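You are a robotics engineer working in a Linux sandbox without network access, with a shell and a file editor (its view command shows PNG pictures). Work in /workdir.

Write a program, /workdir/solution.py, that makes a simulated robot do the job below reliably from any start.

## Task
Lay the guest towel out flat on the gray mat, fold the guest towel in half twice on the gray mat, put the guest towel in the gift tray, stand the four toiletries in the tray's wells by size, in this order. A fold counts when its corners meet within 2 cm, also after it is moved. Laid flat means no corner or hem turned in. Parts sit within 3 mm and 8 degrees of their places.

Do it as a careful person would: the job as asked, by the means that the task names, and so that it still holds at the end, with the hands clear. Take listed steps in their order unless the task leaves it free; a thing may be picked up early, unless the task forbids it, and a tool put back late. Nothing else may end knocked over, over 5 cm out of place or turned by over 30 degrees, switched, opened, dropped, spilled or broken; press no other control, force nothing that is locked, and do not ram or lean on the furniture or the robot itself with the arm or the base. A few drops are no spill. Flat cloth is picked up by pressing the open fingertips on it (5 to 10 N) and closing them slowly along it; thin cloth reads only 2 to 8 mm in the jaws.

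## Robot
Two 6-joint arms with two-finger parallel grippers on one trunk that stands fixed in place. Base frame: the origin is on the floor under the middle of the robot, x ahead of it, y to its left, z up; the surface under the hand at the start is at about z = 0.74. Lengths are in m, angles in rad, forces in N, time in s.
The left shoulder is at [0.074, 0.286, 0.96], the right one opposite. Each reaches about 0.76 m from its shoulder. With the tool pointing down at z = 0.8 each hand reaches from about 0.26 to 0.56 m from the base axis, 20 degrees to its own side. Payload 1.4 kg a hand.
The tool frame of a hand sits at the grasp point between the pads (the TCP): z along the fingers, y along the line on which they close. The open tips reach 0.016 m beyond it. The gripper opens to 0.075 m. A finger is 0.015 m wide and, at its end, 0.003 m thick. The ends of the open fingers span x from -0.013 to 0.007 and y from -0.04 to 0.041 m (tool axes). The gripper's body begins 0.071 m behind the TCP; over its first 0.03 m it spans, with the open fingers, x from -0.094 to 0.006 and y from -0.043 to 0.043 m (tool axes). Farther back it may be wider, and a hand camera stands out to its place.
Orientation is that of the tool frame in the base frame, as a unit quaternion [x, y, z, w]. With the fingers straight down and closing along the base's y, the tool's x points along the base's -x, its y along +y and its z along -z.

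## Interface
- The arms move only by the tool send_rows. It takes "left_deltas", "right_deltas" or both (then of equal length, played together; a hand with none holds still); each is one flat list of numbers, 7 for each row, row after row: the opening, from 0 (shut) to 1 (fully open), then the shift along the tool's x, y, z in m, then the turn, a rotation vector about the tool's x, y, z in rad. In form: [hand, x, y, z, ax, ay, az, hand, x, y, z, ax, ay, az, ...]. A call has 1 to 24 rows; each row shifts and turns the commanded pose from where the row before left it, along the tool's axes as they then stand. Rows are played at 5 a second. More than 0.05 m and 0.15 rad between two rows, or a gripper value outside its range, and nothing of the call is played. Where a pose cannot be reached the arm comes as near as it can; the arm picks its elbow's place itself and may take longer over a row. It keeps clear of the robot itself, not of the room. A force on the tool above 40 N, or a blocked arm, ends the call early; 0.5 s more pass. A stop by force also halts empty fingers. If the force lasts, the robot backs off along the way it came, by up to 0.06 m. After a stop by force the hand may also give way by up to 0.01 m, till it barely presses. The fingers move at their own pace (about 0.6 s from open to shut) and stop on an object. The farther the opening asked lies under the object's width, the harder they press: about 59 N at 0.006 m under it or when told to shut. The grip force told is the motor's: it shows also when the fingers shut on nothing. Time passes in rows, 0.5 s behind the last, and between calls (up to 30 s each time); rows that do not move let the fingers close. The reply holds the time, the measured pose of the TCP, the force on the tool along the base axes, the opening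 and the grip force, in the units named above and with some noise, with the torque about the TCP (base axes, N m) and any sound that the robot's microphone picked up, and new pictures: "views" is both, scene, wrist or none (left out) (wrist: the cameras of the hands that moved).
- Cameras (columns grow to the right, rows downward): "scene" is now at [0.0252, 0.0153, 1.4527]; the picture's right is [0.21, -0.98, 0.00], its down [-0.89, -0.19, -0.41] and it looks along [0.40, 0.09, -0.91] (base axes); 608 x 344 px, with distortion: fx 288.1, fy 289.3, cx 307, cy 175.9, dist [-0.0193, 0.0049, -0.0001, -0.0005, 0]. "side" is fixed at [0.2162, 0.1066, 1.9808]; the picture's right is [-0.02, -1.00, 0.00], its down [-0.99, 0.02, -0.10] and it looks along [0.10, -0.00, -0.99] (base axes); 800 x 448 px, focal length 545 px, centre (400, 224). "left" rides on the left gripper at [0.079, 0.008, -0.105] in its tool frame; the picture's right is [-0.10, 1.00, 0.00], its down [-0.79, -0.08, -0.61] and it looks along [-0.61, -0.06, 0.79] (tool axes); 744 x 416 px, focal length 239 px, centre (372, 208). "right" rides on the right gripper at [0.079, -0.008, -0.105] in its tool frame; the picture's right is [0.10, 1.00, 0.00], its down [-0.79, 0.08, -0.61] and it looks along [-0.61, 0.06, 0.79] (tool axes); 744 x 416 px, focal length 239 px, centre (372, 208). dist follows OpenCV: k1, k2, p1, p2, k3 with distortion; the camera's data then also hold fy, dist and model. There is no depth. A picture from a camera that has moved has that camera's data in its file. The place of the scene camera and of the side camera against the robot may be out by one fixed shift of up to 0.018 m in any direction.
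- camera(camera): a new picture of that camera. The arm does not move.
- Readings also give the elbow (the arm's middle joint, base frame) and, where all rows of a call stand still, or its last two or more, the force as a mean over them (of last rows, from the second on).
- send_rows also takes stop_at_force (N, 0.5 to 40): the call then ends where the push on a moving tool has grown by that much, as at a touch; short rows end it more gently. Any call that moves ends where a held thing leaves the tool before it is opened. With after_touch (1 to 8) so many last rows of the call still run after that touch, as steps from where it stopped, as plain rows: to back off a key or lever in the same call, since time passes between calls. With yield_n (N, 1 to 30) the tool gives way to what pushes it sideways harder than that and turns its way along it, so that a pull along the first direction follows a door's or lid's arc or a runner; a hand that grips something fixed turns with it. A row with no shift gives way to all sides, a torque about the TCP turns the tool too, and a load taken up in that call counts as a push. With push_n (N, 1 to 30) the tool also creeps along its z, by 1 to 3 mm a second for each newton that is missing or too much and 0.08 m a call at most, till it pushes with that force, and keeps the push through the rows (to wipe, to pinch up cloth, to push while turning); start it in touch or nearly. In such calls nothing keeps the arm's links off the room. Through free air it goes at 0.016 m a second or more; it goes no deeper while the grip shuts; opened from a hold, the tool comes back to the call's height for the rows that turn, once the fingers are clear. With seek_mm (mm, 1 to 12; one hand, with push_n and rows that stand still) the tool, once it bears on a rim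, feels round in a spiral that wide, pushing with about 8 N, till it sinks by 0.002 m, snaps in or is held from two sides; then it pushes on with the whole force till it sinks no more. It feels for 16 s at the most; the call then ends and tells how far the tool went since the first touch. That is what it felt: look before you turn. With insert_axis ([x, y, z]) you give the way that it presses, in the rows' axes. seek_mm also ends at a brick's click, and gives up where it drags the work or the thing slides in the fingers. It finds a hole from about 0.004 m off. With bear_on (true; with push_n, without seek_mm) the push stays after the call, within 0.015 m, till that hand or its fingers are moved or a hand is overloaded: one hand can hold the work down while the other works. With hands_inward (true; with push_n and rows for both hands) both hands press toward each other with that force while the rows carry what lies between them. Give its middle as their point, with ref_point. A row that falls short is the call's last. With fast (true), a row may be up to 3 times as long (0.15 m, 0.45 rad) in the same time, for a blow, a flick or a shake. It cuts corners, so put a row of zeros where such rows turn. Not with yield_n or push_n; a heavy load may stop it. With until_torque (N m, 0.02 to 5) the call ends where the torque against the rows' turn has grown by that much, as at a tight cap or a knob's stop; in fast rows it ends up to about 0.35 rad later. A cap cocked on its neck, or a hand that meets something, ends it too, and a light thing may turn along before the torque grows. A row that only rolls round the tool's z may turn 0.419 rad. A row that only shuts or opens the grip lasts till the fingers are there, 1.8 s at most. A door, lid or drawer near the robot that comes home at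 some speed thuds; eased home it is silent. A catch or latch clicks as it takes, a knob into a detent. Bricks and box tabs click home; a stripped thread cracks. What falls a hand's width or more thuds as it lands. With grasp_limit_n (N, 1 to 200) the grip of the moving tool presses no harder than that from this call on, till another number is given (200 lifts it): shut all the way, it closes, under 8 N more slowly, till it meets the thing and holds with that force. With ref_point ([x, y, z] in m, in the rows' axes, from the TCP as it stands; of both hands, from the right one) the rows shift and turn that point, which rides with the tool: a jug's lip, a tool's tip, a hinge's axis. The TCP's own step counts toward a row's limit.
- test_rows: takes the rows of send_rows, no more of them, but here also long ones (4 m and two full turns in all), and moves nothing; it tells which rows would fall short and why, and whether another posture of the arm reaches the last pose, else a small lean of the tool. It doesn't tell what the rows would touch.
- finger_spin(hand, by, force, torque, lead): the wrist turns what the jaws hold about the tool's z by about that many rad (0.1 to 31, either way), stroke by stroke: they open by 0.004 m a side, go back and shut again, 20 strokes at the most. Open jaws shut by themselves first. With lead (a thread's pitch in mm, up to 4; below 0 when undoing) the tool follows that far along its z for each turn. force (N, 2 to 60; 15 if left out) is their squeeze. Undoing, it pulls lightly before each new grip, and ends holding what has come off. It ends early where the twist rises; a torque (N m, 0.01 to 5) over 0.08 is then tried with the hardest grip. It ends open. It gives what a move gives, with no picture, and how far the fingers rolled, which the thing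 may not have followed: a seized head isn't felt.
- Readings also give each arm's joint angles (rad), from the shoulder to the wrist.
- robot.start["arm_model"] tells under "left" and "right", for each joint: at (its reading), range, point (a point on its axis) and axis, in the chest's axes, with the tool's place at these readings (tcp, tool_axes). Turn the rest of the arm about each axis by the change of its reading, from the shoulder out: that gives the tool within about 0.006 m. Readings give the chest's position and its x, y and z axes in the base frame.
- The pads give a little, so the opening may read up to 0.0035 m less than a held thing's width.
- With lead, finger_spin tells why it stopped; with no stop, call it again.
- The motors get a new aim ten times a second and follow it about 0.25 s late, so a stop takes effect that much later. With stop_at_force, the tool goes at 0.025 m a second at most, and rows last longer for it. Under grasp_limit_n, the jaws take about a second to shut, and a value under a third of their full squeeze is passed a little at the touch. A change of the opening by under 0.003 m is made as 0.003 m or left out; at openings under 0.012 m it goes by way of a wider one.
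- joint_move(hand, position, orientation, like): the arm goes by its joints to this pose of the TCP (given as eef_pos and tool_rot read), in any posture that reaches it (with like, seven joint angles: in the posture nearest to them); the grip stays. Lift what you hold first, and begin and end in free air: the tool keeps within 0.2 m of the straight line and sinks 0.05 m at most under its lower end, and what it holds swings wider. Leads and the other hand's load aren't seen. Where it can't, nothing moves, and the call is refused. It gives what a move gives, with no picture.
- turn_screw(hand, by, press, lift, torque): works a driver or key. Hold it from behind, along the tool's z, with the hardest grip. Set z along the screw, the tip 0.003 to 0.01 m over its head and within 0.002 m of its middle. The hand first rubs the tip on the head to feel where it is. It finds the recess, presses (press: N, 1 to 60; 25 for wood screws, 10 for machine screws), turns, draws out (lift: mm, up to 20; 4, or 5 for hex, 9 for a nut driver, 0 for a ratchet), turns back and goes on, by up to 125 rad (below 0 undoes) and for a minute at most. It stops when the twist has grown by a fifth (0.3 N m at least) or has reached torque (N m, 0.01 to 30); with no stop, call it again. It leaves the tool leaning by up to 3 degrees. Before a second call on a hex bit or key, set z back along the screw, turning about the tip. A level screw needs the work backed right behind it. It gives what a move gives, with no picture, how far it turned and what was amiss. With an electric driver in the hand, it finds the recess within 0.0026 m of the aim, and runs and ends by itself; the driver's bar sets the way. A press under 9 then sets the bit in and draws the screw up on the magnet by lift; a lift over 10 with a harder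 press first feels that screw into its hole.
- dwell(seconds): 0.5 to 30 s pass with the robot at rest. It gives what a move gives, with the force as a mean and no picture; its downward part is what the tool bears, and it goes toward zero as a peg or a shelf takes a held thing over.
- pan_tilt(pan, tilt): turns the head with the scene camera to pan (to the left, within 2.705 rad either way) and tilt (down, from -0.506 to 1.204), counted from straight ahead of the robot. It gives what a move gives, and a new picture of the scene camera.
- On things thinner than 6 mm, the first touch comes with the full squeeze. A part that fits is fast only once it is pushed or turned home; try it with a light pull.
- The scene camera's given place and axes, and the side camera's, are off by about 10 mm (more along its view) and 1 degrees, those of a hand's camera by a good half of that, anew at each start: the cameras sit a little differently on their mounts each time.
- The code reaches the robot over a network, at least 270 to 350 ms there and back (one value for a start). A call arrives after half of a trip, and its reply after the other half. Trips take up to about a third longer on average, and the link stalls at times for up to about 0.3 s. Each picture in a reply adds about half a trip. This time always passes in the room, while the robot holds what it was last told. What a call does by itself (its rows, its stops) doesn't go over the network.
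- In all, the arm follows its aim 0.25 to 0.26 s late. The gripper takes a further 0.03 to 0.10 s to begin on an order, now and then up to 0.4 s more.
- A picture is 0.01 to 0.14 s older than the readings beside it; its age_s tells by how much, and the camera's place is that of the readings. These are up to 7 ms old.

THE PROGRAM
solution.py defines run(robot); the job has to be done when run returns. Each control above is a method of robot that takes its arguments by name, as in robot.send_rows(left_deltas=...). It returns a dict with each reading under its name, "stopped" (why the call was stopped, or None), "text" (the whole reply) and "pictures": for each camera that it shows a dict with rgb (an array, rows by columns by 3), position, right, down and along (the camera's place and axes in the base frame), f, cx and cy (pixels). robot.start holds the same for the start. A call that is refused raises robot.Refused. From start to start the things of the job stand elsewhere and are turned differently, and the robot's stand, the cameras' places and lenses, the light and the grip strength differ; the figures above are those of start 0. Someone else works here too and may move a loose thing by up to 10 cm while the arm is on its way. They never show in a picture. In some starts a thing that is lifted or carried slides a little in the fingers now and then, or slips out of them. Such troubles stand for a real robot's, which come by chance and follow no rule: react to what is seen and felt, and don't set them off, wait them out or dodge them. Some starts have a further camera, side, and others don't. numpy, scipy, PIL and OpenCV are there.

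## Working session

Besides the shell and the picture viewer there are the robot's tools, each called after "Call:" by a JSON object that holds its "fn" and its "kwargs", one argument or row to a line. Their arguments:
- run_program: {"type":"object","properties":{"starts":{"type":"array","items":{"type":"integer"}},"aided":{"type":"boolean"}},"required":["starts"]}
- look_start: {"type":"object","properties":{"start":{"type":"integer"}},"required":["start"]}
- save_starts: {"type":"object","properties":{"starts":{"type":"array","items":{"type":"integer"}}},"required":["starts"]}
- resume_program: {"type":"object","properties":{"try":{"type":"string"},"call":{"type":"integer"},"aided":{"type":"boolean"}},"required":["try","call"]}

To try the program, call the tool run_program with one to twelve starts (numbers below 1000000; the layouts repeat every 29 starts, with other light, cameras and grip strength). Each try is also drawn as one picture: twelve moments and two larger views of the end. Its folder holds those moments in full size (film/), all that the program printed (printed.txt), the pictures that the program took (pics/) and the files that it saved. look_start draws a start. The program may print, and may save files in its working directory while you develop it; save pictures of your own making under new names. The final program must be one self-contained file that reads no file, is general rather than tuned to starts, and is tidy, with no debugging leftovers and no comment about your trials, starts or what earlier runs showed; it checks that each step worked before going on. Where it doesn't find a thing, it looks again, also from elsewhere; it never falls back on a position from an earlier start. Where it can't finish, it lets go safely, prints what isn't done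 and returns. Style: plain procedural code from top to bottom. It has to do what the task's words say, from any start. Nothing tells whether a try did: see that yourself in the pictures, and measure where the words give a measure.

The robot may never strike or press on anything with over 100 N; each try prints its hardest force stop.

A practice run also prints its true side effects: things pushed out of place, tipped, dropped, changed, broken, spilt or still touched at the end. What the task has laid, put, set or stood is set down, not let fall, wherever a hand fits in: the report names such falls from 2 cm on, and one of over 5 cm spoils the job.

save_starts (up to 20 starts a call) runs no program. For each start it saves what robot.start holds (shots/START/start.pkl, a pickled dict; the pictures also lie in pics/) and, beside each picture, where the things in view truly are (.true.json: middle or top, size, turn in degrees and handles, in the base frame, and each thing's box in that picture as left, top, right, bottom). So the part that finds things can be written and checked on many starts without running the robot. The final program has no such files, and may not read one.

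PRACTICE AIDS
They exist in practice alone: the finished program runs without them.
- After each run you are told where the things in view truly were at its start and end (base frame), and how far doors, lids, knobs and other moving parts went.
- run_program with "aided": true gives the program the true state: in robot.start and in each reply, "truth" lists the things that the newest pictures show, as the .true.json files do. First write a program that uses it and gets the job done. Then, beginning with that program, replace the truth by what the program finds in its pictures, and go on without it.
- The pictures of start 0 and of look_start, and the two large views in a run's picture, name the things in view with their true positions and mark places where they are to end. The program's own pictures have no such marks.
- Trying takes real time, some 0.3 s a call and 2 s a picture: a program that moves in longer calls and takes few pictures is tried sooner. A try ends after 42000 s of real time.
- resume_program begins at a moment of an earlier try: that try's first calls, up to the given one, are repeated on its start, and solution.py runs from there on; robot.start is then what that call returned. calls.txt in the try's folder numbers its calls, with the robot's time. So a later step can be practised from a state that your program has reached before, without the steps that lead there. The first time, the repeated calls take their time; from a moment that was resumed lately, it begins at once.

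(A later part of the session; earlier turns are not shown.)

```bash
cd /workdir; cat src/e_tray.py; cat tools/build.sh tools/fake.py tools/env.py tools/lay.py
```

```text
# ---------------------------------------------------------------- the tray

TRAY_HALF = np.array([0.127, 0.12])
BOARD_HALF = np.array([0.165, 0.135])
WALL, BOARD_TOP, FLOOR, STRIP_TOP, RIM = 0.005, 0.75, 0.7565, 0.769, 0.774
STRIP, WELL_LINE = 0.0507, 0.0862
WELLS = {"pot": (0.0818, 0.026), "vial": (0.0199, 0.0153), "tube": (-0.0381, 0.0193), "balm": (-0.092, 0.0113)}


def tray_edges(pose, seen_from, rough=False):
    """The tray's outline; its frame's x runs from the towel's compartment to the wells."""
    local = in_frame(seen_from, pose)
    rows = []
    for n in np.array([[1.0, 0, 0], [-1, 0, 0], [0, 1, 0], [0, -1, 0]]):
        t = at(left_of(n), 0.0)
        out, half = np.abs(n[:2]) @ TRAY_HALF, np.abs(t[:2]) @ TRAY_HALF
        beyond = local @ n[:2] - out
        a, b = n * out - t * half, n * out + t * half
        if rough:
            z = BOARD_TOP if beyond > 0 else RIM
            rows.append(straight_edge(a + UP * z, b + UP * z, n, TRAY))
            continue
        rows.append(straight_edge(a + UP * RIM, b + UP * RIM, n, LIGHT if beyond > 0 else TRAY, not 0 < beyond < 0.03))
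        a, b = n * (out - WALL) - t * (half - WALL), n * (out - WALL) + t * (half - WALL)
        a[0], b[0] = min(a[0], STRIP), min(b[0], STRIP)
        shown = local @ n[:2] < a @ n - 0.03
        rows.append(straight_edge(at(a, STRIP_TOP if n[0] > 0 else RIM), at(b, STRIP_TOP if n[0] > 0 else RIM), -n, LIGHT, shown))
        rows.append(straight_edge(at(a, FLOOR), at(b, FLOOR), n, LIGHT, shown))
    for along, radius in () if rough else WELLS.values():
        centre = np.array([WELL_LINE, along])
        n = at(ray(heading(centre - local) + np.linspace(-1.1, 1.1, 14)), 0.0)
        slant = length(centre - local) / (seen_from[2] - RIM)
        rows.append(edge(at(centre, STRIP_TOP) + n * radius, at(left_of(n), 0.0), -n, LIGHT, slant > 0.2))
        rows.append(edge(at(centre, FLOOR) + n * radius, at(left_of(n), 0.0), n, LIGHT, 0.2 < slant < 80 * radius)[3:-3])
    rows = np.vstack(rows)
    rows[:, :9] = (rows[:, :9].reshape(-1, 3) @ turn(UP * pose[2]).T).reshape(-1, 9)
    rows[:, :2] += pose[:2]
    return rows


def fit_tray(view, pose, windows=(4, 3, 2), spread=(0.02, 0.02, 0.1)):
    pose, counts = fit_outlines([(lambda x: (view, tray_edges(x, view["p"])), range(3))], pose, spread, windows)
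    return pose, counts[0]


def find_tray(view):
    grid = plan_grid(0.006, (0.1, -0.5), (0.85, 0.8))
    brown = sample(view["maps"][TRAY], project(view, at(grid, RIM - 0.005)))
    brown *= box_distance(in_frame(grid, state["mat"]), MAT) < 0.12

    def pattern(local):
        d = box_distance(local, TRAY_HALF)
        return [0.5 * share(d < 0) + 0.5 * share((d < 0) & (d > -0.02)) - share((d > 0) & (d < 0.02))]
    rough, score = best_match([brown], grid, pattern, 0.2, np.radians(np.arange(0, 90, 3)))
    if score < 0.4:
        return None
    fits = [fit_tray(view, rough + [0, 0, k * np.pi / 2], (6, 4, 3, 2)) for k in range(4)]
    pose, counts = max(fits, key=lambda fit: fit[1][1] / max(fit[1][0], 1))
    state['tray_scores']=[round(f[1][1]/f[1][0],2) for f in fits]
    return pose if counts[1] > 0.3 * counts[0] else None


def find_board(view, tray):
    grid = plan_grid(0.005, (0.05, -0.5), (0.85, 0.8))
    pixels = project(view, at(grid, BOARD_TOP))
    light = sample(view["light"], pixels)
    on_mat = box_distance(in_frame(grid, state["mat"]), MAT) < 0
    bright = np.percentile(light[on_mat], 75)
    dark = ramp(bright - light, 0.3, 0.55) - 0.5
    dark *= (box_distance(in_frame(grid, tray), TRAY_HALF) > 0.01) & (box_distance(in_frame(grid, state["mat"]), MAT) < 0.02)

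    def pattern(local):
        d = box_distance(local, BOARD_HALF)
        return [share((d < 0) & (d > -0.03)) + share(d < 0) - share((d > 0) & (d < 0.015))]
    pose, score = best_match([dark.astype(np.float32)], grid, pattern, 0.24, state["mat"][2] + np.radians(np.arange(-15, 16, 3)))
    return pose if score > 0.15 else None

#!/bin/bash
cd /workdir; cat $(for n in "$@"; do echo src/$n.py; done) > solution.py; python -m py_compile solution.py && wc -l solution.py
# offline smoke test: flat-shaded pictures, perfect arms, towel follows a script
import sys,pickle,numpy as np,os,json,importlib.util,cv2,copy,time
sys.path.insert(0,'/workdir/tools')
import viz
from scipy.spatial.transform import Rotation as Rot
class Fake:
    class Refused(Exception): pass
    def __init__(s,n,mod):
        s.start=pickle.load(open(f'/workdir/shots/{n%29}/start.pkl','rb')); s.m=mod; s.T=viz.truth(n)
        s.start['truth']=list(s.T.values()); s.r=dict(s.start); s.k=0; s.mount={}; s.releases=0; s.held=False
        for h in('left','right'):
            p,R=s.pose(s.start,h); q=s.start['pictures'][h]; s.mount[h]=R.T@(np.array(q['position'])-p),R.T@np.column_stack([q['right'],q['down'],q['along']])
        s.head=dict(s.start['pictures']['scene']); s.mat=np.array(s.T['gray mat_top']['top'][:2])
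    def pose(s,r,h): return np.array(r[h+'_eef_pos']),Rot.from_quat(r[h+'_tool_rot']).as_matrix()
    def towel(s):
        k=s.releases; o=s.mat-[0.371,0.19] if k==0 else s.m.state['place'][:2]-[0.242,0.3 if k==1 else 0.362]
        if k==0: c=np.array([[0.353,0.488],[0.325,0.331],[0.294,0.279],[0.407,0.476]])+o; P=np.array([[0.294,0.279],[0.42,0.3],[0.505,0.407],[0.353,0.488],[0.325,0.331]])+o
        elif k==1: c=np.array([[0.45,0.47],[0.52,0.40],[0.27,0.13],[0.28,0.38]])+o; P=c
        elif k==2: c=np.array([[0.5,0.55],[0.242,0.55],[0.242,0.174],[0.5,0.174]])+o; P=c
        elif k==3: c=np.array([[0.5,0.55],[0.5,0.55],[0.5,0.174],[0.5,0.174]])+o; P=np.array([[0.5,0.55],[0.37,0.55],[0.37,0.174],[0.5,0.174]])+o
        else: c=np.array([[0.5,0.174]]*4)+o; P=np.array([[0.5,0.36],[0.37,0.36],[0.37,0.174],[0.5,0.174]])+o
        return c,P
    def render(s,name,r):
        q=dict(s.head if name=='scene' else s.start['pictures'][name])
        if name!='scene':
            p,R=s.pose(r,name); cp,cR=s.mount[name]; A=R@cR; q.update(position=p+R@cp,right=A[:,0],down=A[:,1],along=A[:,2])
        q={k:(np.array(v) if isinstance(v,list) else v) for k,v in q.items()}
        if q.get('dist') is None: q.pop('dist',None)
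        im=np.zeros_like(q['rgb']); im[:]=(200,155,105)
        def poly(P,col):
            P=np.concatenate([np.linspace(a,b,20) for a,b in zip(P,np.roll(P,-1,0))]); uv=viz.proj(q,P)-0.5; uv=np.clip(uv[np.isfinite(uv).all(1)],-9000,9000)
            if len(uv)>2: cv2.fillPoly(im,[np.round(uv*16).astype(np.int32)],col,cv2.LINE_AA,4)
        poly(viz.rect(s.mat,[0.4,0.9],0,0.7413)[::30],(150,150,150))
        b=s.T['black prep board']; poly(viz.rect(b['centre'],b['size'],b['yaw'],0.75)[::30],(70,70,72))
        b=s.T['gift tray']; poly(viz.rect(b['centre'],b['size'],b['yaw'],0.774)[::30],(105,80,70))
        P=s.towel()[1]; poly(np.c_[P,np.full(len(P),0.745)],(160,135,200))
        if name!='scene':
            for side in(1,-1):
                uv=viz.proj(q,p+s.m.finger_points(r[name+'_grip_width']+0.002,side)@R.T)-0.5; cv2.fillConvexPoly(im,cv2.convexHull(np.round(uv).astype(np.int32)),(35,35,35))
        q['rgb']=im; return q
    def done(s,r,cams):
        r['pictures']={c:s.render(c,r) for c in cams}; t=copy.deepcopy(s.start['truth'])
        for x in t:
            if x['name']=='guest towel': x['own_corners']=np.c_[s.towel()[0],np.full(4,0.743)].tolist(); x['lies_open']=1.0 if s.releases==2 else 0.4
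        r['truth']=t; s.r=r; return r
    def pan_tilt(s,pan,tilt):
        a=np.array([np.cos(pan)*np.cos(tilt),np.sin(pan)*np.cos(tilt),-np.sin(tilt)]); r=np.array([np.sin(pan),-np.cos(pan),0])
        s.head.update(along=a,right=r,down=np.cross(a,r)); return s.done(dict(s.r),['scene'])
    def camera(s,camera): return s.done(dict(s.r),[camera])
    def send_rows(s,**k):
        r=dict(s.r); lim=3 if k.get('fast') else 1; s.k+=1; hs=[h for h in('left','right') if h+'_deltas' in k]; r['stopped']=None; r['text']=''
        for h in hs:
            p,R=s.pose(r,h)
            rows=np.array(k[h+'_deltas']).reshape(-1,7); assert 1<=len(rows)<=24
            bad=9;room=9
            for row in rows:
                assert np.linalg.norm(row[1:4])<=0.05*lim+1e-9 and np.linalg.norm(row[4:])<=0.15*lim+1e-9
                p=p+R@row[1:4];R=R@Rot.from_rotvec(row[4:]).as_matrix()
                bad=min(bad,s.m.reach_margin(h,p,R)); room=min(room,s.m.clearance(p+s.m.hand_points(h,row[0]*0.075)@R.T).min())
            if bad<0 or room<0: print('  call',s.k,h,'margin',round(float(bad),3),'room',round(float(room),3),p.round(3),s.m.joint_angles(h,p,R)[0].round(1))
            if 'push_n' in k: p=p+R[:,2]*(0.7445-p[2]-0.016*R[2,2])/R[2,2]; s.held=True
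            r[h+'_eef_pos']=p.tolist();r[h+'_tool_rot']=Rot.from_matrix(R).as_quat().tolist();r[h+'_grip_width']=max(0.005,row[0]*0.075)
        if s.held and 'push_n' not in k and row[0]>0.1: s.held=False; s.releases+=1
        r['time_s']+=len(rows)*0.2+0.9
        return s.done(r,{'wrist':hs,'scene':['scene'],'both':hs+['scene']}.get(k.get('views'),[]))
for n in map(int,sys.argv[1:]):
    d=f'/workdir/tmp/fake_start{n}'; os.system(f'rm -rf {d}; mkdir -p {d}/pics'); os.chdir(d); t0=time.time()
    sp=importlib.util.spec_from_file_location('sol','/workdir/solution.py');m=importlib.util.module_from_spec(sp);sp.loader.exec_module(m)
    f=Fake(n,m); m.run(f); print(n,'ok sim',round(f.r['time_s']),'calls',f.k,'real',round(time.time()-t0)); sys.stdout.flush(); os.system('grep -E "place|drag |MISS" log.txt | grep -v TOWEL')
import sys,os,glob,pickle,json,numpy as np
sys.path.insert(0,'/workdir/tools')
from PIL import Image
from montage import montage
import viz
def load_src(*names,g=None):
    for n in names: exec(compile(open(f'/workdir/src/{n}.py').read(),n,'exec'),g)
def trace(run):
    out=[]
    with open(f'/workdir/runs/{run}/trace.pkl','rb') as f:
        while True:
            try: out.append(pickle.load(f))
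            except EOFError: break
    return out
def full_reply(run,e):
    r=dict(e['reply']); r['pictures']={c:dict(p) for c,p in r['pictures'].items()}
    for c in list(r['pictures']):
        f=[x for x in e['files'] if x.endswith(f'_{c}.png')]
        if f: r['pictures'][c]['rgb']=np.array(Image.open(f'/workdir/runs/{run}/pics/{f[-1]}').convert('RGB')); r['pictures'][c]['file']=f[-1]
        else: del r['pictures'][c]
    return r
def things(reply):
    t=reply.get('truth') or []
    return {th['name']+('_top' if 'top' in th else ''):th for th in (t if isinstance(t,list) else t['things'])}
np.set_printoptions(precision=4,suppress=True,linewidth=200)
def draw_edges(g,view,rows,window=3,im=None):
    import cv2
    im=view['rgb'].copy() if im is None else im
    px,n,off,w,inv=g['find_edges'](view,rows,window)
    for p,o,ww,i in zip(px,off,w,inv):
        if i>0: cv2.circle(im,tuple(p.round().astype(int)),1,(0,255,0) if ww>0.3 and abs(o)<1.5 else (255,255,0) if ww>0.3 else (255,0,0),-1)
    return im
import sys; sys.path.insert(0,'/workdir/tools')
from env import *
def set_layout(g,n):
    st=g['state']; T=viz.truth(n); st.clear(); st['solids']={}
    st['mat']=np.array([*T['gray mat_top']['top'][:2],0.0])
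    t,b=T['gift tray'],T['black prep board']
    st['tray']=np.array([*t['centre'][:2],np.radians(t['yaw'])])
    st['solids']['tray']=(st['tray'],g['TRAY_HALF'],0,g['RIM'])
    st['solids']['board']=(np.array([*b['centre'][:2],np.radians(b['yaw']+90)]),g['BOARD_HALF'],0,g['BOARD_TOP'])
    for k in ['hand cream pot','bath salts tube','rose oil vial','balm stick']:
        t=T[k]; st['solids'][k]=(np.array([*t['centre'][:2],0]),np.zeros(2),max(t['size'][:2])/2,t['foot_top_z'][1])
    return T
```

View /workdir/start0/pics/000_scene.png

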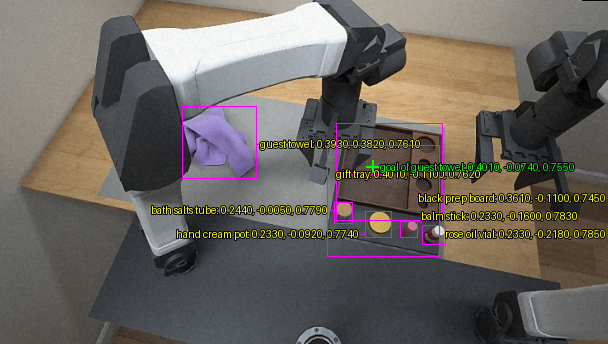

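```bash
cd /workdir; ls runs; cat tools/plan.py tools/summ.py tools/lg.py tools/wr.py; cat src/x3.py | head -120
```

```text
003_start0
004_start0
004_start29
004_start58
005_start0
005_start1
005_start15
005_start25
005_start29
005_start36
005_start38
005_start58
005_start65
005_start67
005_start7
005_start9
006_start0
006_start100
006_start117
006_start151
006_start189
006_start219
006_start257
006_start269
006_start31
006_start312
006_start329
006_start62
007_start0
007_start29
008_start0
008_start100
008_start117
008_start151
008_start189
008_start219
008_start257
008_start269
008_start31
008_start312
008_start329
008_start62
009_start0
010_start0
011_start0
012_start0
013_start0
014_start0
# montage of scene pictures, cropped around the mat's free part; usage: plan.py out cols run [run...]
import sys; sys.path.insert(0,'/workdir/tools')
from env import *
load_src('a_base','b_move','c_see','d_survey',g=globals())
ims=[];labs=[]
for run in sys.argv[3:]:
    run,_,rng=run.partition(':'); tr=trace(run); mine=[]
    for e in tr[6:]:
        r=full_reply(run,e)
        if 'scene' not in r['pictures']: continue
        state.update({k:v for k,v in tr[-1]['st'].items()})
        v=picture('scene',r); m=state['mat']
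        g=plan_grid(0.002,m[:2]+[-0.27,-0.22],m[:2]+[0.22,0.42])[::-1,::-1]
        px=project(v,at(g,0.745)).astype(np.float32); im=cv2.remap(v['rgb'],px[...,0],px[...,1],cv2.INTER_CUBIC)
        T=things(r).get('guest towel')
        if T:
            for c,nm in zip(T['own_corners'],'ABCD'):
                q=on_level(v,project(v,c),0.745)[:2]; q=((g[0,0]-q)/0.002)[::-1].astype(int)
                cv2.circle(im,tuple(map(int,q)),2,(255,0,0),-1); cv2.putText(im,nm,(int(q[0])+3,int(q[1])-3),0,0.4,(255,255,0))
        mine.append((im,f"{run[4:]} #{e['n']} {T and T['lies_open']}"))
    if rng: mine=[mine[int(k)] for k in rng.split(',') if -len(mine)<=int(k)<len(mine)]
    ims+=[a for a,b in mine]; labs+=[b for a,b in mine]
montage(ims,sys.argv[1],int(sys.argv[2]),labels=labs)
import sys,re,glob
for d in sorted(glob.glob(f'/workdir/runs/{sys.argv[1]}_start*'),key=lambda s:int(s.split('start')[-1])):
    out=[]
    for l in open(d+'/log.txt'):
        m=re.match(r'\[\d+\] (look\d+|fold1|fold2|moved|\w+) TOWEL .* open ([\d.]+)',l)
        if m and re.match('look|fold[12]$|moved',m.group(1)): out.append(f'{m.group(1)}={m.group(2)}')
        elif re.match(r'\[\d+\] hang',l): out.append('H('+','.join('%.1f'%float(x) for x in l.split()[2:5])+')')
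        elif re.match(r'\[\d+\] spread',l): out.append('S')
        elif re.match(r'\[\d+\] held.*: 0\.0[,}]',l): out.append('miss')
        elif 'MISS' in l: out.append('MISS')
        elif 'FLAT' in l: out.append('FLAT')
        elif 'stopped in' in l: out.append('STOP#'+l.split()[0][1:])
        elif 'NOTE' in l: out.append('NOTE#'+l.split()[0][1:])
    print(d.split('/')[-1],' '.join(out))
import sys,re
for run in sys.argv[2:]:
    print('==',run)
    for l in open(f'/workdir/runs/{run}/log.txt'):
        if re.search(sys.argv[1],l):
            l=re.sub(r'np\.float64\(([-\d.e]+)\)',lambda m:'%.3f'%float(m.group(1)),l.rstrip()); l=re.sub(r'array\(|\)|\'','',l); l=re.sub(r' +',' ',l)
            l=re.sub(r'(?<![\d])0\.','.',l); l=re.sub(r' edges .*','',l); print(l[:210])
# wrist crops: wr.py out cols run:file,file ...
import sys; sys.path.insert(0,'/workdir/tools')
from env import *
import cv2
ims=[];labs=[]
for a in sys.argv[3:]:
    run,_,fs=a.partition(':')
    for f in fs.split(','):
        f=f[:-1].zfill(3)+'_'+{'l':'left','r':'right','s':'scene'}[f[-1]]
        im=np.array(Image.open(f'/workdir/runs/{run}/pics/{f}.png').convert('RGB'))
        im=im[::-1,::-1][110:350,222:522] if 'scene' not in f else im[60:300,150:450]
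        ims.append(cv2.resize(np.ascontiguousarray(im),None,fx=1.3,fy=1.3,interpolation=cv2.INTER_CUBIC)); labs.append(run[4:]+' '+f)
montage(ims,sys.argv[1],int(sys.argv[2]),labels=labs)

def grip_axes(yaw,cant,tilt):
    return turn(at(ray(yaw),0.0)*cant)@tool_axes(yaw)@turn([0.0,-tilt,0.0])
def best_tilt(hand,poses):
    best=-np.inf,0.0
    for tilt in sorted(np.arange(-0.9,0.91,0.05),key=abs):
        fit=0.0
        for tip,yaw,cant,jaw in poses:
            R=grip_axes(yaw,cant,tilt); p=tip-R[:,2]*TIP; pts=hand_points(hand,jaw)
            fit=min(fit,reach_margin(hand,p,R)/0.15-1,(clearance(p+pts@R.T)-np.minimum(0.008,(TIP-pts[:,2])*0.1)).min()/0.008)
        if fit>best[0]+0.02: best=fit,tilt
    log('tilt',best); return best[1]
def clamp(hand,edge_at,inward,yaw,tilt,h,depth=0.032,jaw=0.04,c1=0.45,push=3.0):
    def pose(j,up=0.0):
        c=min(np.arcsin(min(h/j,1)),c1)
        return at(edge_at+inward*(depth-j*np.cos(c)/2),MAT_TOP+h/2+0.007*abs(np.sin(tilt))+up),grip_axes(yaw,c*np.sign(inward@left_of(ray(yaw))),tilt)
    tip,R=pose(jaw,0.05); travel({hand:(tip,R)},JAW,'wrist')
    tip,R=pose(jaw,0.012); move({hand:[tip_step(tip,R,jaw,3)]}); settle({hand:tip_step(tip,R)[:2]},0.002,1)
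    move({hand:[step(rows=8)]},push_n=push,views='wrist')
    base=aimed_tip(hand)-pose(jaw)[0]; log('down',base); base[2]-=0.002
    path=[tip_step(pose(j)[0]+base,pose(j)[1],j) for j in np.arange(jaw,0.0125,-0.004)]
    move({hand:path},views='wrist'); log('closing',fingertip(hand)-pose(grip_width(hand))[0],yaw_and_lean(measured(hand)[1]))
    tip,R=pose(0.008)
    move({hand:[tip_step(tip+base+UP*0.0003*k,R,0.0) for k in range(4)]},views='wrist'); log('closed',fingertip(hand)-tip,yaw_and_lean(measured(hand)[1]))
def release(hand,away,jaw=0.02):
    R=state['aim'][hand][1]; a=aimed_tip(hand)
    move({hand:[tip_step(a+at(away*0.005,0),R,jaw),tip_step(a+at(away*0.01,0.002),R,rows=2),tip_step(a+at(away*0.035,0.015),R,rows=3),tip_step(a+at(away*0.04,0.06),R,rows=2)]},views='wrist')
def run(robot):
    robot=Spy(robot); begin(robot); job=next_job(); restore(job['run']); log(job); print(job)
    look('scene'); c=tw('start'); hand='left'; fake='fake' in os.getcwd()
    w=unit(c[0,:2]-c[3,:2]); u=-left_of(w); yaw=heading(u)
    by=(c[3]-c[2])[:2]; e=c[2,:2]-u*0.018
    tilt=best_tilt(hand,[(at(e,0.747),yaw,0.2,0.008),(at(e+by,0.78),yaw,0.2,0.02)])
    clamp(hand,e,w,yaw,tilt,0.002,0.026,0.036,0.2)
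    a=fingertip(hand); R=state['aim'][hand][1]
    move({hand:[tip_step(a+UP*0.025,R,rows=2)]},views='wrist'); c1=tw('up'); b=at(e+w*0.026+(c1[3]-c[2])[:2],0.755)
    move({hand:[tip_step(b+UP*0.015,R,rows=3),tip_step(b,R,rows=2)]}); settle({hand:tip_step(b,R)[:2]},0.002,1,'wrist'); tw('there')
    release(hand,-w*0.5); c=tw('adjusted')
    if length(c[2]-c[3])>0.06 or length(c[0]-c[1])>0.03: return
    side=0.04; depth=0.032
    b=(c[3,:2]+c[2,:2])/2+w*(depth-0.004)-u*side
    tilt=best_tilt(hand,[(at(c[0,:2]-u*side,0.747),yaw,-0.45,0.008),(at(b,0.765),yaw,0.5,0.022),(at(b-w*0.03,0.8),yaw,0.5,0.022)])
    clamp(hand,c[0,:2]-u*side,-w,yaw,tilt,0.0055)
    a=fingertip(hand)[:2]
    move({hand:[tip_step(at(a+(b-a)*t,z),grip_axes(yaw,l,tilt)) for t,z,l in((0.03,0.785,-0.45),(0.14,0.83,-0.35),(0.32,0.87,-0.1),(0.55,0.88,0.1),(0.8,0.83,0.3))]},speed=0.03,views='both'); c=tw('over2')
    if c[:2,2].min()<0.79 and not fake: return
    b=(c[3,:2]+c[2,:2])/2+w*(depth-0.004)-u*side
    goal=tip_step(at(b,0.765),grip_axes(yaw,0.5,tilt))[:2]
    move({hand:[step(*goal,rows=4)]}); settle({hand:goal},0.002,1,'wrist'); tw('folded2'); log('tip',fingertip(hand)-at(b,0.765))
    release(hand,-w); c=tw('fold2')
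    move({hand:[air_step(hand,at(c[:,:2].mean(0)+w*0.02-u*0.03,0.83),1.2,jaw=JAW),step(rows=3)]},speed=0.08,views='both'); c=tw('fold2b')
    m=c[np.argmin(c[:,:2]@w),:2]; m=m+u*((c[:,:2].mean(0)-m)@u)
    t=state['solids']['tray'][0]; centre=from_frame([-0.036,0],t); v=left_of(ray(t[2])); v=v*np.sign(v@(centre-arm_base(hand)))
    y2=heading(v)-np.pi/2; centre=centre-ray(y2)*-0.015
    tilt=best_tilt(hand,[(at(m-u*0.05+w*0.03,0.75),yaw,0.45,0.008),(at(centre+v*0.085,0.96),y2,0.4,0.008),(at(centre-v*0.065,0.78),y2,0.5,0.026)])
    clamp(hand,m-u*0.05,w,yaw,tilt,0.011,0.04,0.052,0.45)
    a=fingertip(hand)[:2]
    move({hand:[tip_step(at(a+w*s,z),grip_axes(yaw,l,tilt)) for s,z,l in((0.005,0.79,0.45),(0.04,0.86,0.35),(0.1,0.93,0.15),(0.12,0.97,0))]},speed=0.03,views='both'); c=tw('lifted')
    if c[:,2].min()<0.85 and not fake: return
    move({hand:[tip_step(at(centre+v*0.085,0.96),grip_axes(y2,0.4,tilt)),step(rows=3)]},speed=0.04,views='both'); tw('hung')
    move({hand:[tip_step(at(centre+v*s,z),grip_axes(y2,l,tilt)) for s,z,l in((0.075,0.92,0.4),(0.02,0.86,0.4),(-0.03,0.81,0.45),(-0.06,0.775,0.5))]},speed=0.025,views='both'); tw('laid')
    release(hand,-v*0.7,0.026); tw('in')
    park([hand]); look('scene'); c=tw('end'); print(c)
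```

```bash
cd /workdir; python tools/summ.py 008 | cut -c1-330; cat src/x2.py
```

```text
008_start0 look0=0.31 H(0.3,0.1,1.0) look1=0.38 S look2=0.47 S look3=0.79 S look4=0.93 miss miss MISS look5=0.96 FLAT fold1=0.5 fold2=0.33 STOP#109 moved=0.34
008_start31 look0=0.31 H(0.5,0.1,1.0) look1=0.48 STOP#26 miss S look2=0.85 miss STOP#53 miss MISS look3=0.85 H(0.5,2.1,1.0) look4=0.54 miss H(0.5,-1.8,1.0) STOP#84 look5=0.4
008_start62 look0=0.31 H(0.5,0.2,0.1) look1=0.42 H(0.5,1.2,-1.0) look2=0.46 H(0.5,-2.1,1.0) look3=0.5 H(0.3,-1.7,-2.0) look4=0.48 H(0.3,0.8,1.0) look5=0.37
008_start100 look0=0.31 H(0.5,0.1,-1.0) look1=0.41 H(0.5,0.6,-1.9) look2=0.52 S look3=0.49 miss miss MISS look4=0.53 H(0.3,1.1,-2.0) look5=0.3
008_start117 look0=0.31 H(0.5,0.2,-1.9) look1=0.43 H(0.3,0.7,-2.0) look2=0.37 H(0.3,1.2,1.0) look3=0.48 H(0.5,-1.9,-2.0) look4=0.52 H(0.5,-1.9,-2.1) look5=0.52
008_start151 look0=0.31 H(0.3,0.2,1.0) look1=0.45 miss S look2=0.78 S look3=1.0 miss STOP#64 miss MISS look4=0.98 S look5=0.98 S
008_start189 look0=0.31 H(0.3,0.1,1.0) look1=0.26 H(0.5,1.4,1.0) look2=0.44 H(0.5,1.1,0.1) look3=0.36 H(0.5,0.3,-1.0) NOTE#54 NOTE#55 look4=0.21 H(0.5,-1.0,1.0) look5=0.27
008_start219 look0=0.31 H(0.5,0.1,1.0) look1=0.42 H(0.5,0.8,0.1) look2=0.37 H(0.5,0.7,-1.0) look3=0.48 H(0.5,1.4,1.0) look4=0.53 H(0.3,-1.6,-2.0) look5=0.43
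008_start257 look0=0.31 H(0.5,0.1,0.1) look1=0.44 H(0.5,1.1,-1.0) look2=0.46 H(0.5,0.9,-1.9) look3=0.39 H(0.3,0.8,1.0) look4=0.4 H(0.3,1.4,1.0) look5=0.56 S
008_start269 look0=0.31 H(0.5,0.2,-1.0) look1=0.44 H(0.5,1.0,1.0) look2=0.52 H(0.3,0.5,1.0) look3=0.48 H(0.3,1.1,1.0) look4=0.6 STOP#65 H(0.5,1.1,1.0) look5=0.5
008_start312 look0=0.31 H(0.5,0.2,-1.9) look1=0.56 H(0.3,0.2,-2.0) look2=0.4 S look3=0.92 H(0.3,0.6,-2.0) look4=0.41 S look5=0.64 S
008_start329 look0=0.31 H(0.3,0.2,1.0) look1=0.38 H(0.3,1.3,1.0) look2=0.42 H(0.5,1.3,1.0) look3=0.4 H(0.5,-1.7,-2.1) look4=0.42 STOP#64 H(0.5,1.0,-1.0) look5=0.37

def truth_solids():
    t,b=true_thing('gift tray'),true_thing('black prep board')
    if t: state['solids']['tray']=(np.array([*t['centre'][:2],np.radians(t['yaw'])]),TRAY_HALF,0,RIM)
    state['solids']['board']=(np.array([*b['centre'][:2],np.radians(b['yaw']+90)]) if b else state['mat']+[-0.01,-0.28,0],BOARD_HALF,0,BOARD_TOP)
    for k in ['hand cream pot','bath salts tube','rose oil vial','balm stick']:
        t=true_thing(k)
        if t: state['solids'][k]=(np.array([*t['centre'][:2],0]),np.zeros(2),max(t['size'][:2])/2,t['foot_top_z'][1])
def scene(tag,hands):
    if hands: park(hands)
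    view=look('scene'); c=tw(tag)
    rim,shown=towel_outline(view)
    T=tips(rim,shown); log('area',round(area(rim)/LONG/SHORT,3),'tips',[(t['at'].round(3).tolist(),round(float(t['angle']),1)) for t in T])
    return c,rim,shown,T
def play(legs,**k):
    return move({h:[l[h] for l in legs] for h in legs[0]},**k)
def hang(tip,centre,place,H,twist):
    job=tip_job('left',tip)
    if not pinch({'left':job}): log('MISS'); return let_go(['left'])
    goal=from_frame([0.05,-LONG/2+0.05],place); d=unit(goal-from_frame([0.19,LONG/2],place))
    yaw=unwound('left',job['at'],job['held_yaw']); y2=wrap(yaw+heading(d)-heading(tip['out'])+twist+0.5)-0.5; y2=np.clip(y2,-2.1,1.0)
    log('hang',H,yaw,y2)
    a=aimed_tip('left'); top=goal-d*(H+0.03)*0.95
    if H<0.4: path=[air_step('left',at(a[:2]*0.6+top*0.4,0.745+H*0.55),yaw),air_step('left',at(top,0.745+H),(yaw+y2)/2),step(rows=2)]
    else:
        path=[air_step('left',at(centre,0.745+H*0.4),yaw),air_step('left',at(centre,0.745+H),yaw)]
        path+=[air_step('left',at(centre+(top-centre)*t,0.745+H),yaw+(y2-yaw)*t) for t in(0.33,0.66,1)]+[step(rows=3)]
    move({'left':path},speed=0.045,views='scene'); tw('hung')
    move({'left':[air_step('left',at(top+(goal-top)*t,0.755+H*z),y2) for t,z in((0.2,0.8),(0.5,0.45),(0.8,0.15),(1,0))]},speed=0.04)
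    let_go(['left'],0.035)
def spread(jobs,place,span=0.335):
    if not pinch(jobs): log('MISS'); return let_go(HANDS)
    u,w=ray(place[2]),left_of(ray(place[2])); yaws={}; y0={}
    for h,j in jobs.items():
        b=bearing(h,from_frame([0,SIDE[h]*0.17],place)); y0[h]=unwound(h,j['at'],j['held_yaw'])
        yaws[h]=b+np.clip(y0[h]+wrap(heading(-u+w*SIDE[h])-heading(j['out']))-b,-1.6,1.6)
    log('spread',y0,yaws)
    def both(x,z,wd=span,rows=1): return {h:air_step(h,at(from_frame([x,SIDE[h]*wd/2],place),z),yaws[h],rows=rows) for h in HANDS}
    mid={h:air_step(h,at(aimed_tip(h)[:2]*0.6+0.4*from_frame([0.1,SIDE[h]*span/2],place),0.9),(y0[h]+yaws[h])/2) for h in HANDS}
    ok=play([mid,both(0.12,1.03,span-0.02),both(0.17,1.04),both(0.17,1.04,rows=2)],speed=0.04,views='scene'); tw('hung2')
    log('held',{h:grip_width(h) for h in jobs},length(fingertip('left')-fingertip('right')))
    play([both(SHORT+0.05,1.02),both(SHORT+0.05,1.015,rows=2),both(SHORT+0.01,0.96),both(0.125,0.81),both(0.06,0.765),both(0.03,0.757)],speed=0.035); tw('laid')
    let_go(HANDS)
def order(c,place):
    L=in_frame(c,place)
    def pick(sx,sy): return c[np.argmax((L-L.mean(0))@np.array([sx/SHORT,sy/LONG])),:2]
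    return pick(-1,1),pick(-1,-1),pick(1,1),pick(1,-1)
def run(robot):
    n=startno(); robot=Spy(robot); begin(robot); v=n//29%12
    ok=survey(); log('survey',ok,state.get('mat'),state.get('caltray'),true_thing('gift tray'))
    truth_solids()
    place=state['place']=work_place(); log('variant',v); hands=[]; hangs=0
    for attempt in range(6):
        c,rim,shown,T=scene(f'look{attempt}',hands); hands=HANDS
        flat=flat_corners(rim,shown)
        if flat is not None:
            nl,nr,fl,fr=order(flat,place); u=unit(fl+fr-nl-nr); w=left_of(u)
            cost=job_axes('right',hem_job(nr,u,w))[1]; log('FLAT',cost,flat.tolist())
            if cost<10: break
        options=[]
        for score,a,b in long_hems(rim,T):
            r,l=sorted((a,b),key=lambda t:t['at'][1])
            jobs={'left':tip_job('left',l),'right':tip_job('right',r)}
            costs=[job_axes(h,jobs[h])[1] for h in HANDS]; log('pair',round(score,2),l['at'],r['at'],costs)
            if max(costs)<10: options.append(jobs)
        if options and attempt: spread(options[0],place); continue
        if attempt==5: return
        centre=rim.mean(0)
        tip=min(T,key=lambda t:t['angle']-8*length(t['at']-centre)+job_axes('left',tip_job('left',t))[1])
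        if attempt==0: tip=min(T,key=lambda t:length(t['at']-c[2,:2]))
        H,twist=[(0.33,0),(0.47,0),(0.47,-1.1),(0.47,-2.2),(0.47,-3.1),(0.33,0)][(v+hangs)%6]
        hang(tip,centre,place,H,twist); hangs+=1; hands=['left']
    else: return
    depth=(0.025,0.018,0.032,0.025)[v%4]; endz=(0.765,0.76,0.765,0.775)[v%4]
    jobs={'left':hem_job(nl,u,-w,depth),'right':hem_job(nr,u,w,depth)}
    if not pinch(jobs): return log('MISS')
    for drag in np.arange(0,max(nr[0]-0.235,0.001),0.02):
        if aloft('right',at(fr-u*(drag+0.01)+w*0.016,endz),jobs['right']['held_yaw'],jaw=0.04)[1]<0.65: break
    log('drag',drag,'depth',depth,'endz',endz)
    start={h:j['met'][:2]-u*drag for h,j in jobs.items()}
    if drag: play([{h:air_step(h,at(start[h]+u*0.01,0.775),j['held_yaw']) for h,j in jobs.items()}],speed=0.02,views='both'); c=tw('dragged'); nl,nr,fl,fr=order(c,place)
    end={'left':fl-u*depth-w*0.016,'right':fr-u*depth+w*0.016}
    play([{h:air_step(h,at(start[h]+(end[h]-start[h])*t,z),j['held_yaw']) for h,j in jobs.items()} for t,z in((0.15,0.795),(0.35,0.825),(0.55,0.83),(0.78,0.805))],speed=0.025,views='both'); tw('over')
    goals={h:air_step(h,at(end[h],endz),j['held_yaw'])[:2] for h,j in jobs.items()}
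    move({h:[step(*goals[h],rows=4)] for h in jobs}); settle(goals,0.002,2,'wrist'); tw('folded')
    log('tips',{h:fingertip(h)-at(end[h],endz) for h in jobs})
    let_go(HANDS,0.05)
    c,rim,shown,T=scene('fold1',HANDS)
    L=(c[:,:2]-c[:,:2].mean(0))@w; lc,rc=c[L>0,:2].mean(0),c[L<0,:2].mean(0)
    if (L>0).sum()!=2 or max(length(c[0]-c[1]),length(c[2]-c[3]))>0.06: return
    depth=(0.03,0.04,0.022)[v%3]; side=(0.06,0.03)[v//3%2]; log('depth',depth,'side',side)
    job=hem_job(lc,-w,-u,depth,side,depth+0.012); job['yaw']=heading(u); job['z']=0.748
    if not pinch({'left':job}): return log('MISS')
    a=job['met'][:2]; b=rc+w*depth-u*side
    move({'left':[air_step('left',at(a+(b-a)*t,z),job['held_yaw']) for t,z in((0.12,0.81),(0.3,0.86),(0.55,0.875),(0.8,0.835))]},speed=0.025,views='both'); tw('over2')
    goal=air_step('left',at(b,0.78),job['held_yaw'])[:2]
    move({'left':[step(*goal,rows=4)]}); settle({'left':goal},0.002,2,'wrist'); tw('folded2')
    let_go(['left'],0.06)
    c,rim,shown,T=scene('fold2',['left'])
    m=c[:,:2].mean(0); hand='left'
    job=hem_job(m,w,-u,0.035,(0.06,0.03)[v%2],0.05); job['yaw']=heading(u); job['z']=0.755; job['aim']=False
    if not pinch({hand:job}): return log('MISS')
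    a=job['met'][:2]
    move({hand:[air_step(hand,at(a+w*0.08,0.87),job['held_yaw']),air_step(hand,at(a+w*0.16,0.95),job['held_yaw']),step(rows=3)]},speed=0.03,views='both'); tw('carried')
    move({hand:[air_step(hand,at(a+w*0.17,0.915),job['held_yaw']),air_step(hand,at(a+w*0.08,0.84),job['held_yaw']),air_step(hand,at(a,0.76),job['held_yaw'])]},speed=0.025,views='both'); tw('set')
    let_go([hand],0.05)
    scene('moved',[hand])
```

```bash
cd /workdir; python tools/plan.py tmp/a.png 6 008_start0:0,1,2,4,6,8 008_start151:0,1,2,4,6 008_start31:2 008_start329:2 008_start312:2,4,6 008_start117:2 008_start100:2 008_start269:2 008_start62:2 008_start257:2 008_start219:2 008_start189:2; python -c "
from PIL import Image; print(Image.open('/workdir/tmp/a.png').size)"
```

```text
(1920, 984)
```

View /workdir/tmp/a.png

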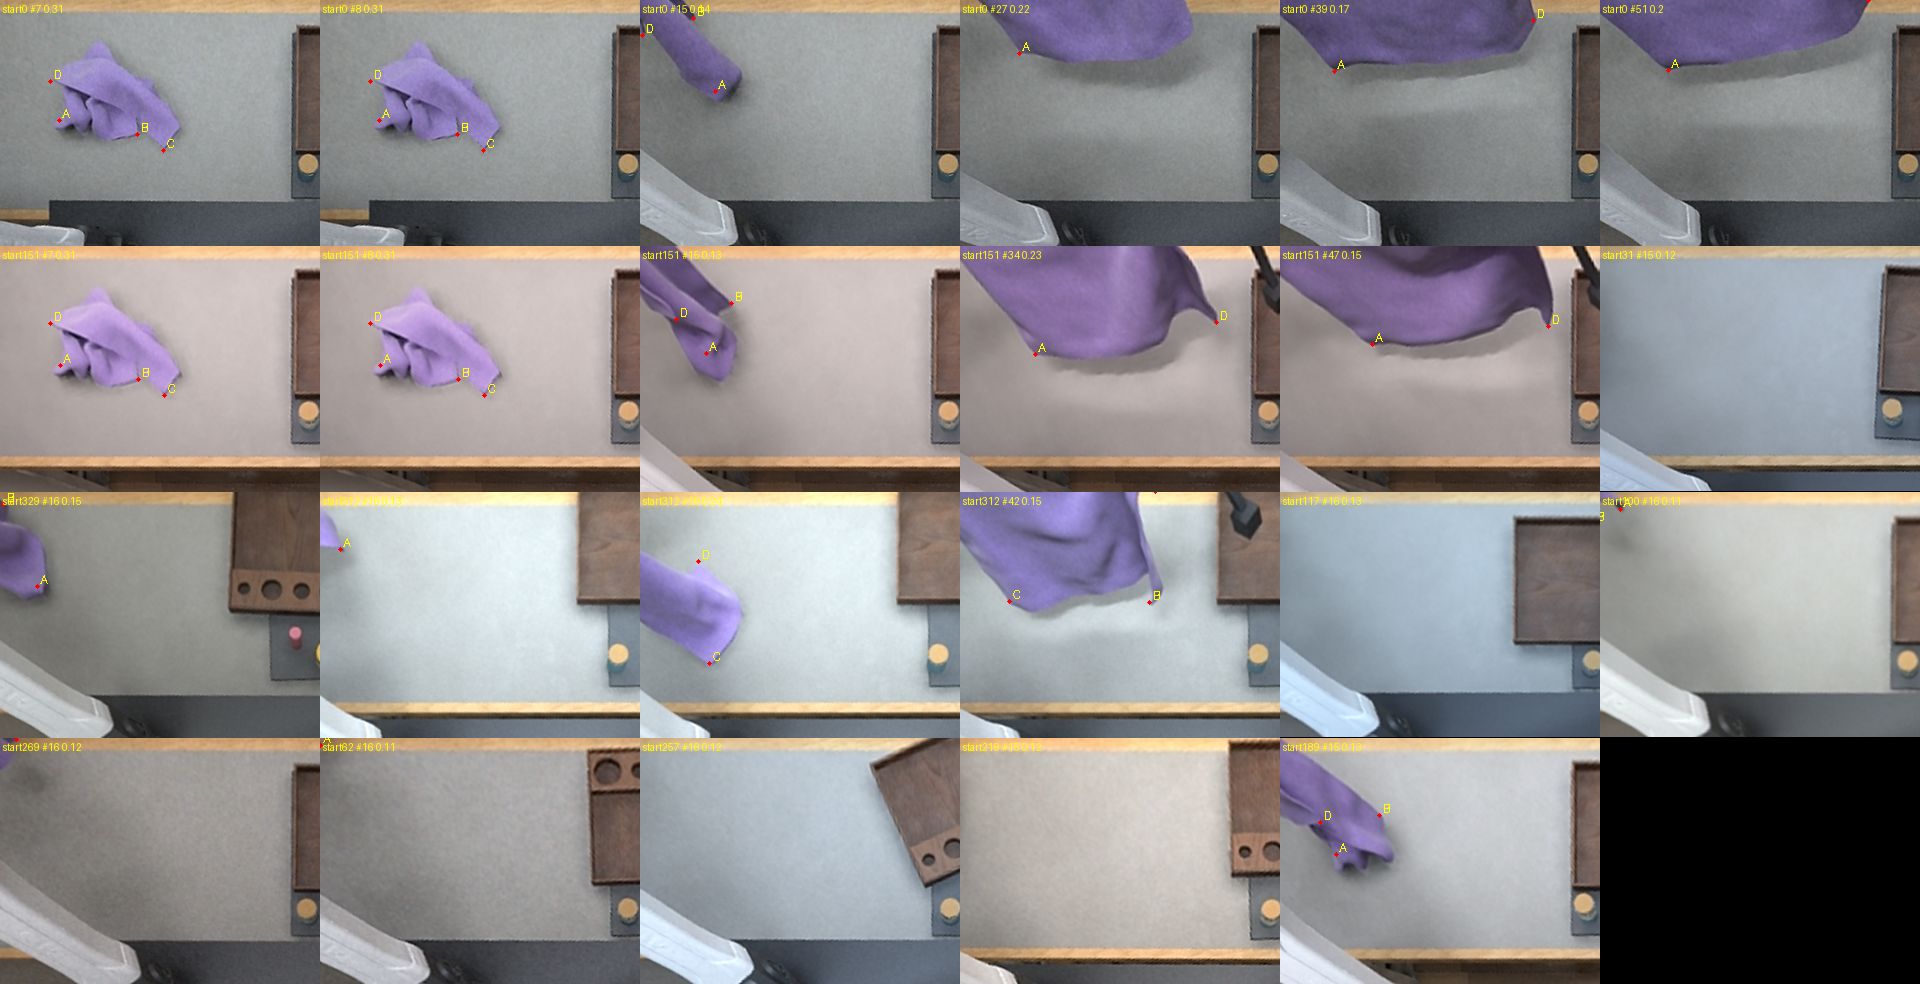

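```bash
cd /workdir; python tools/plan.py tmp/a.png 6 008_start0:3,5,7,9 008_start151:3,5,7 008_start31:3,5 008_start329:3 008_start312:3,5,7 008_start117:3 008_start100:3,5 008_start269:3 008_start62:3 008_start257:3 008_start219:3 008_start189:3; python -c "
from PIL import Image; print(Image.open('/workdir/tmp/a.png').size)"
```

```text
(1920, 984)
```

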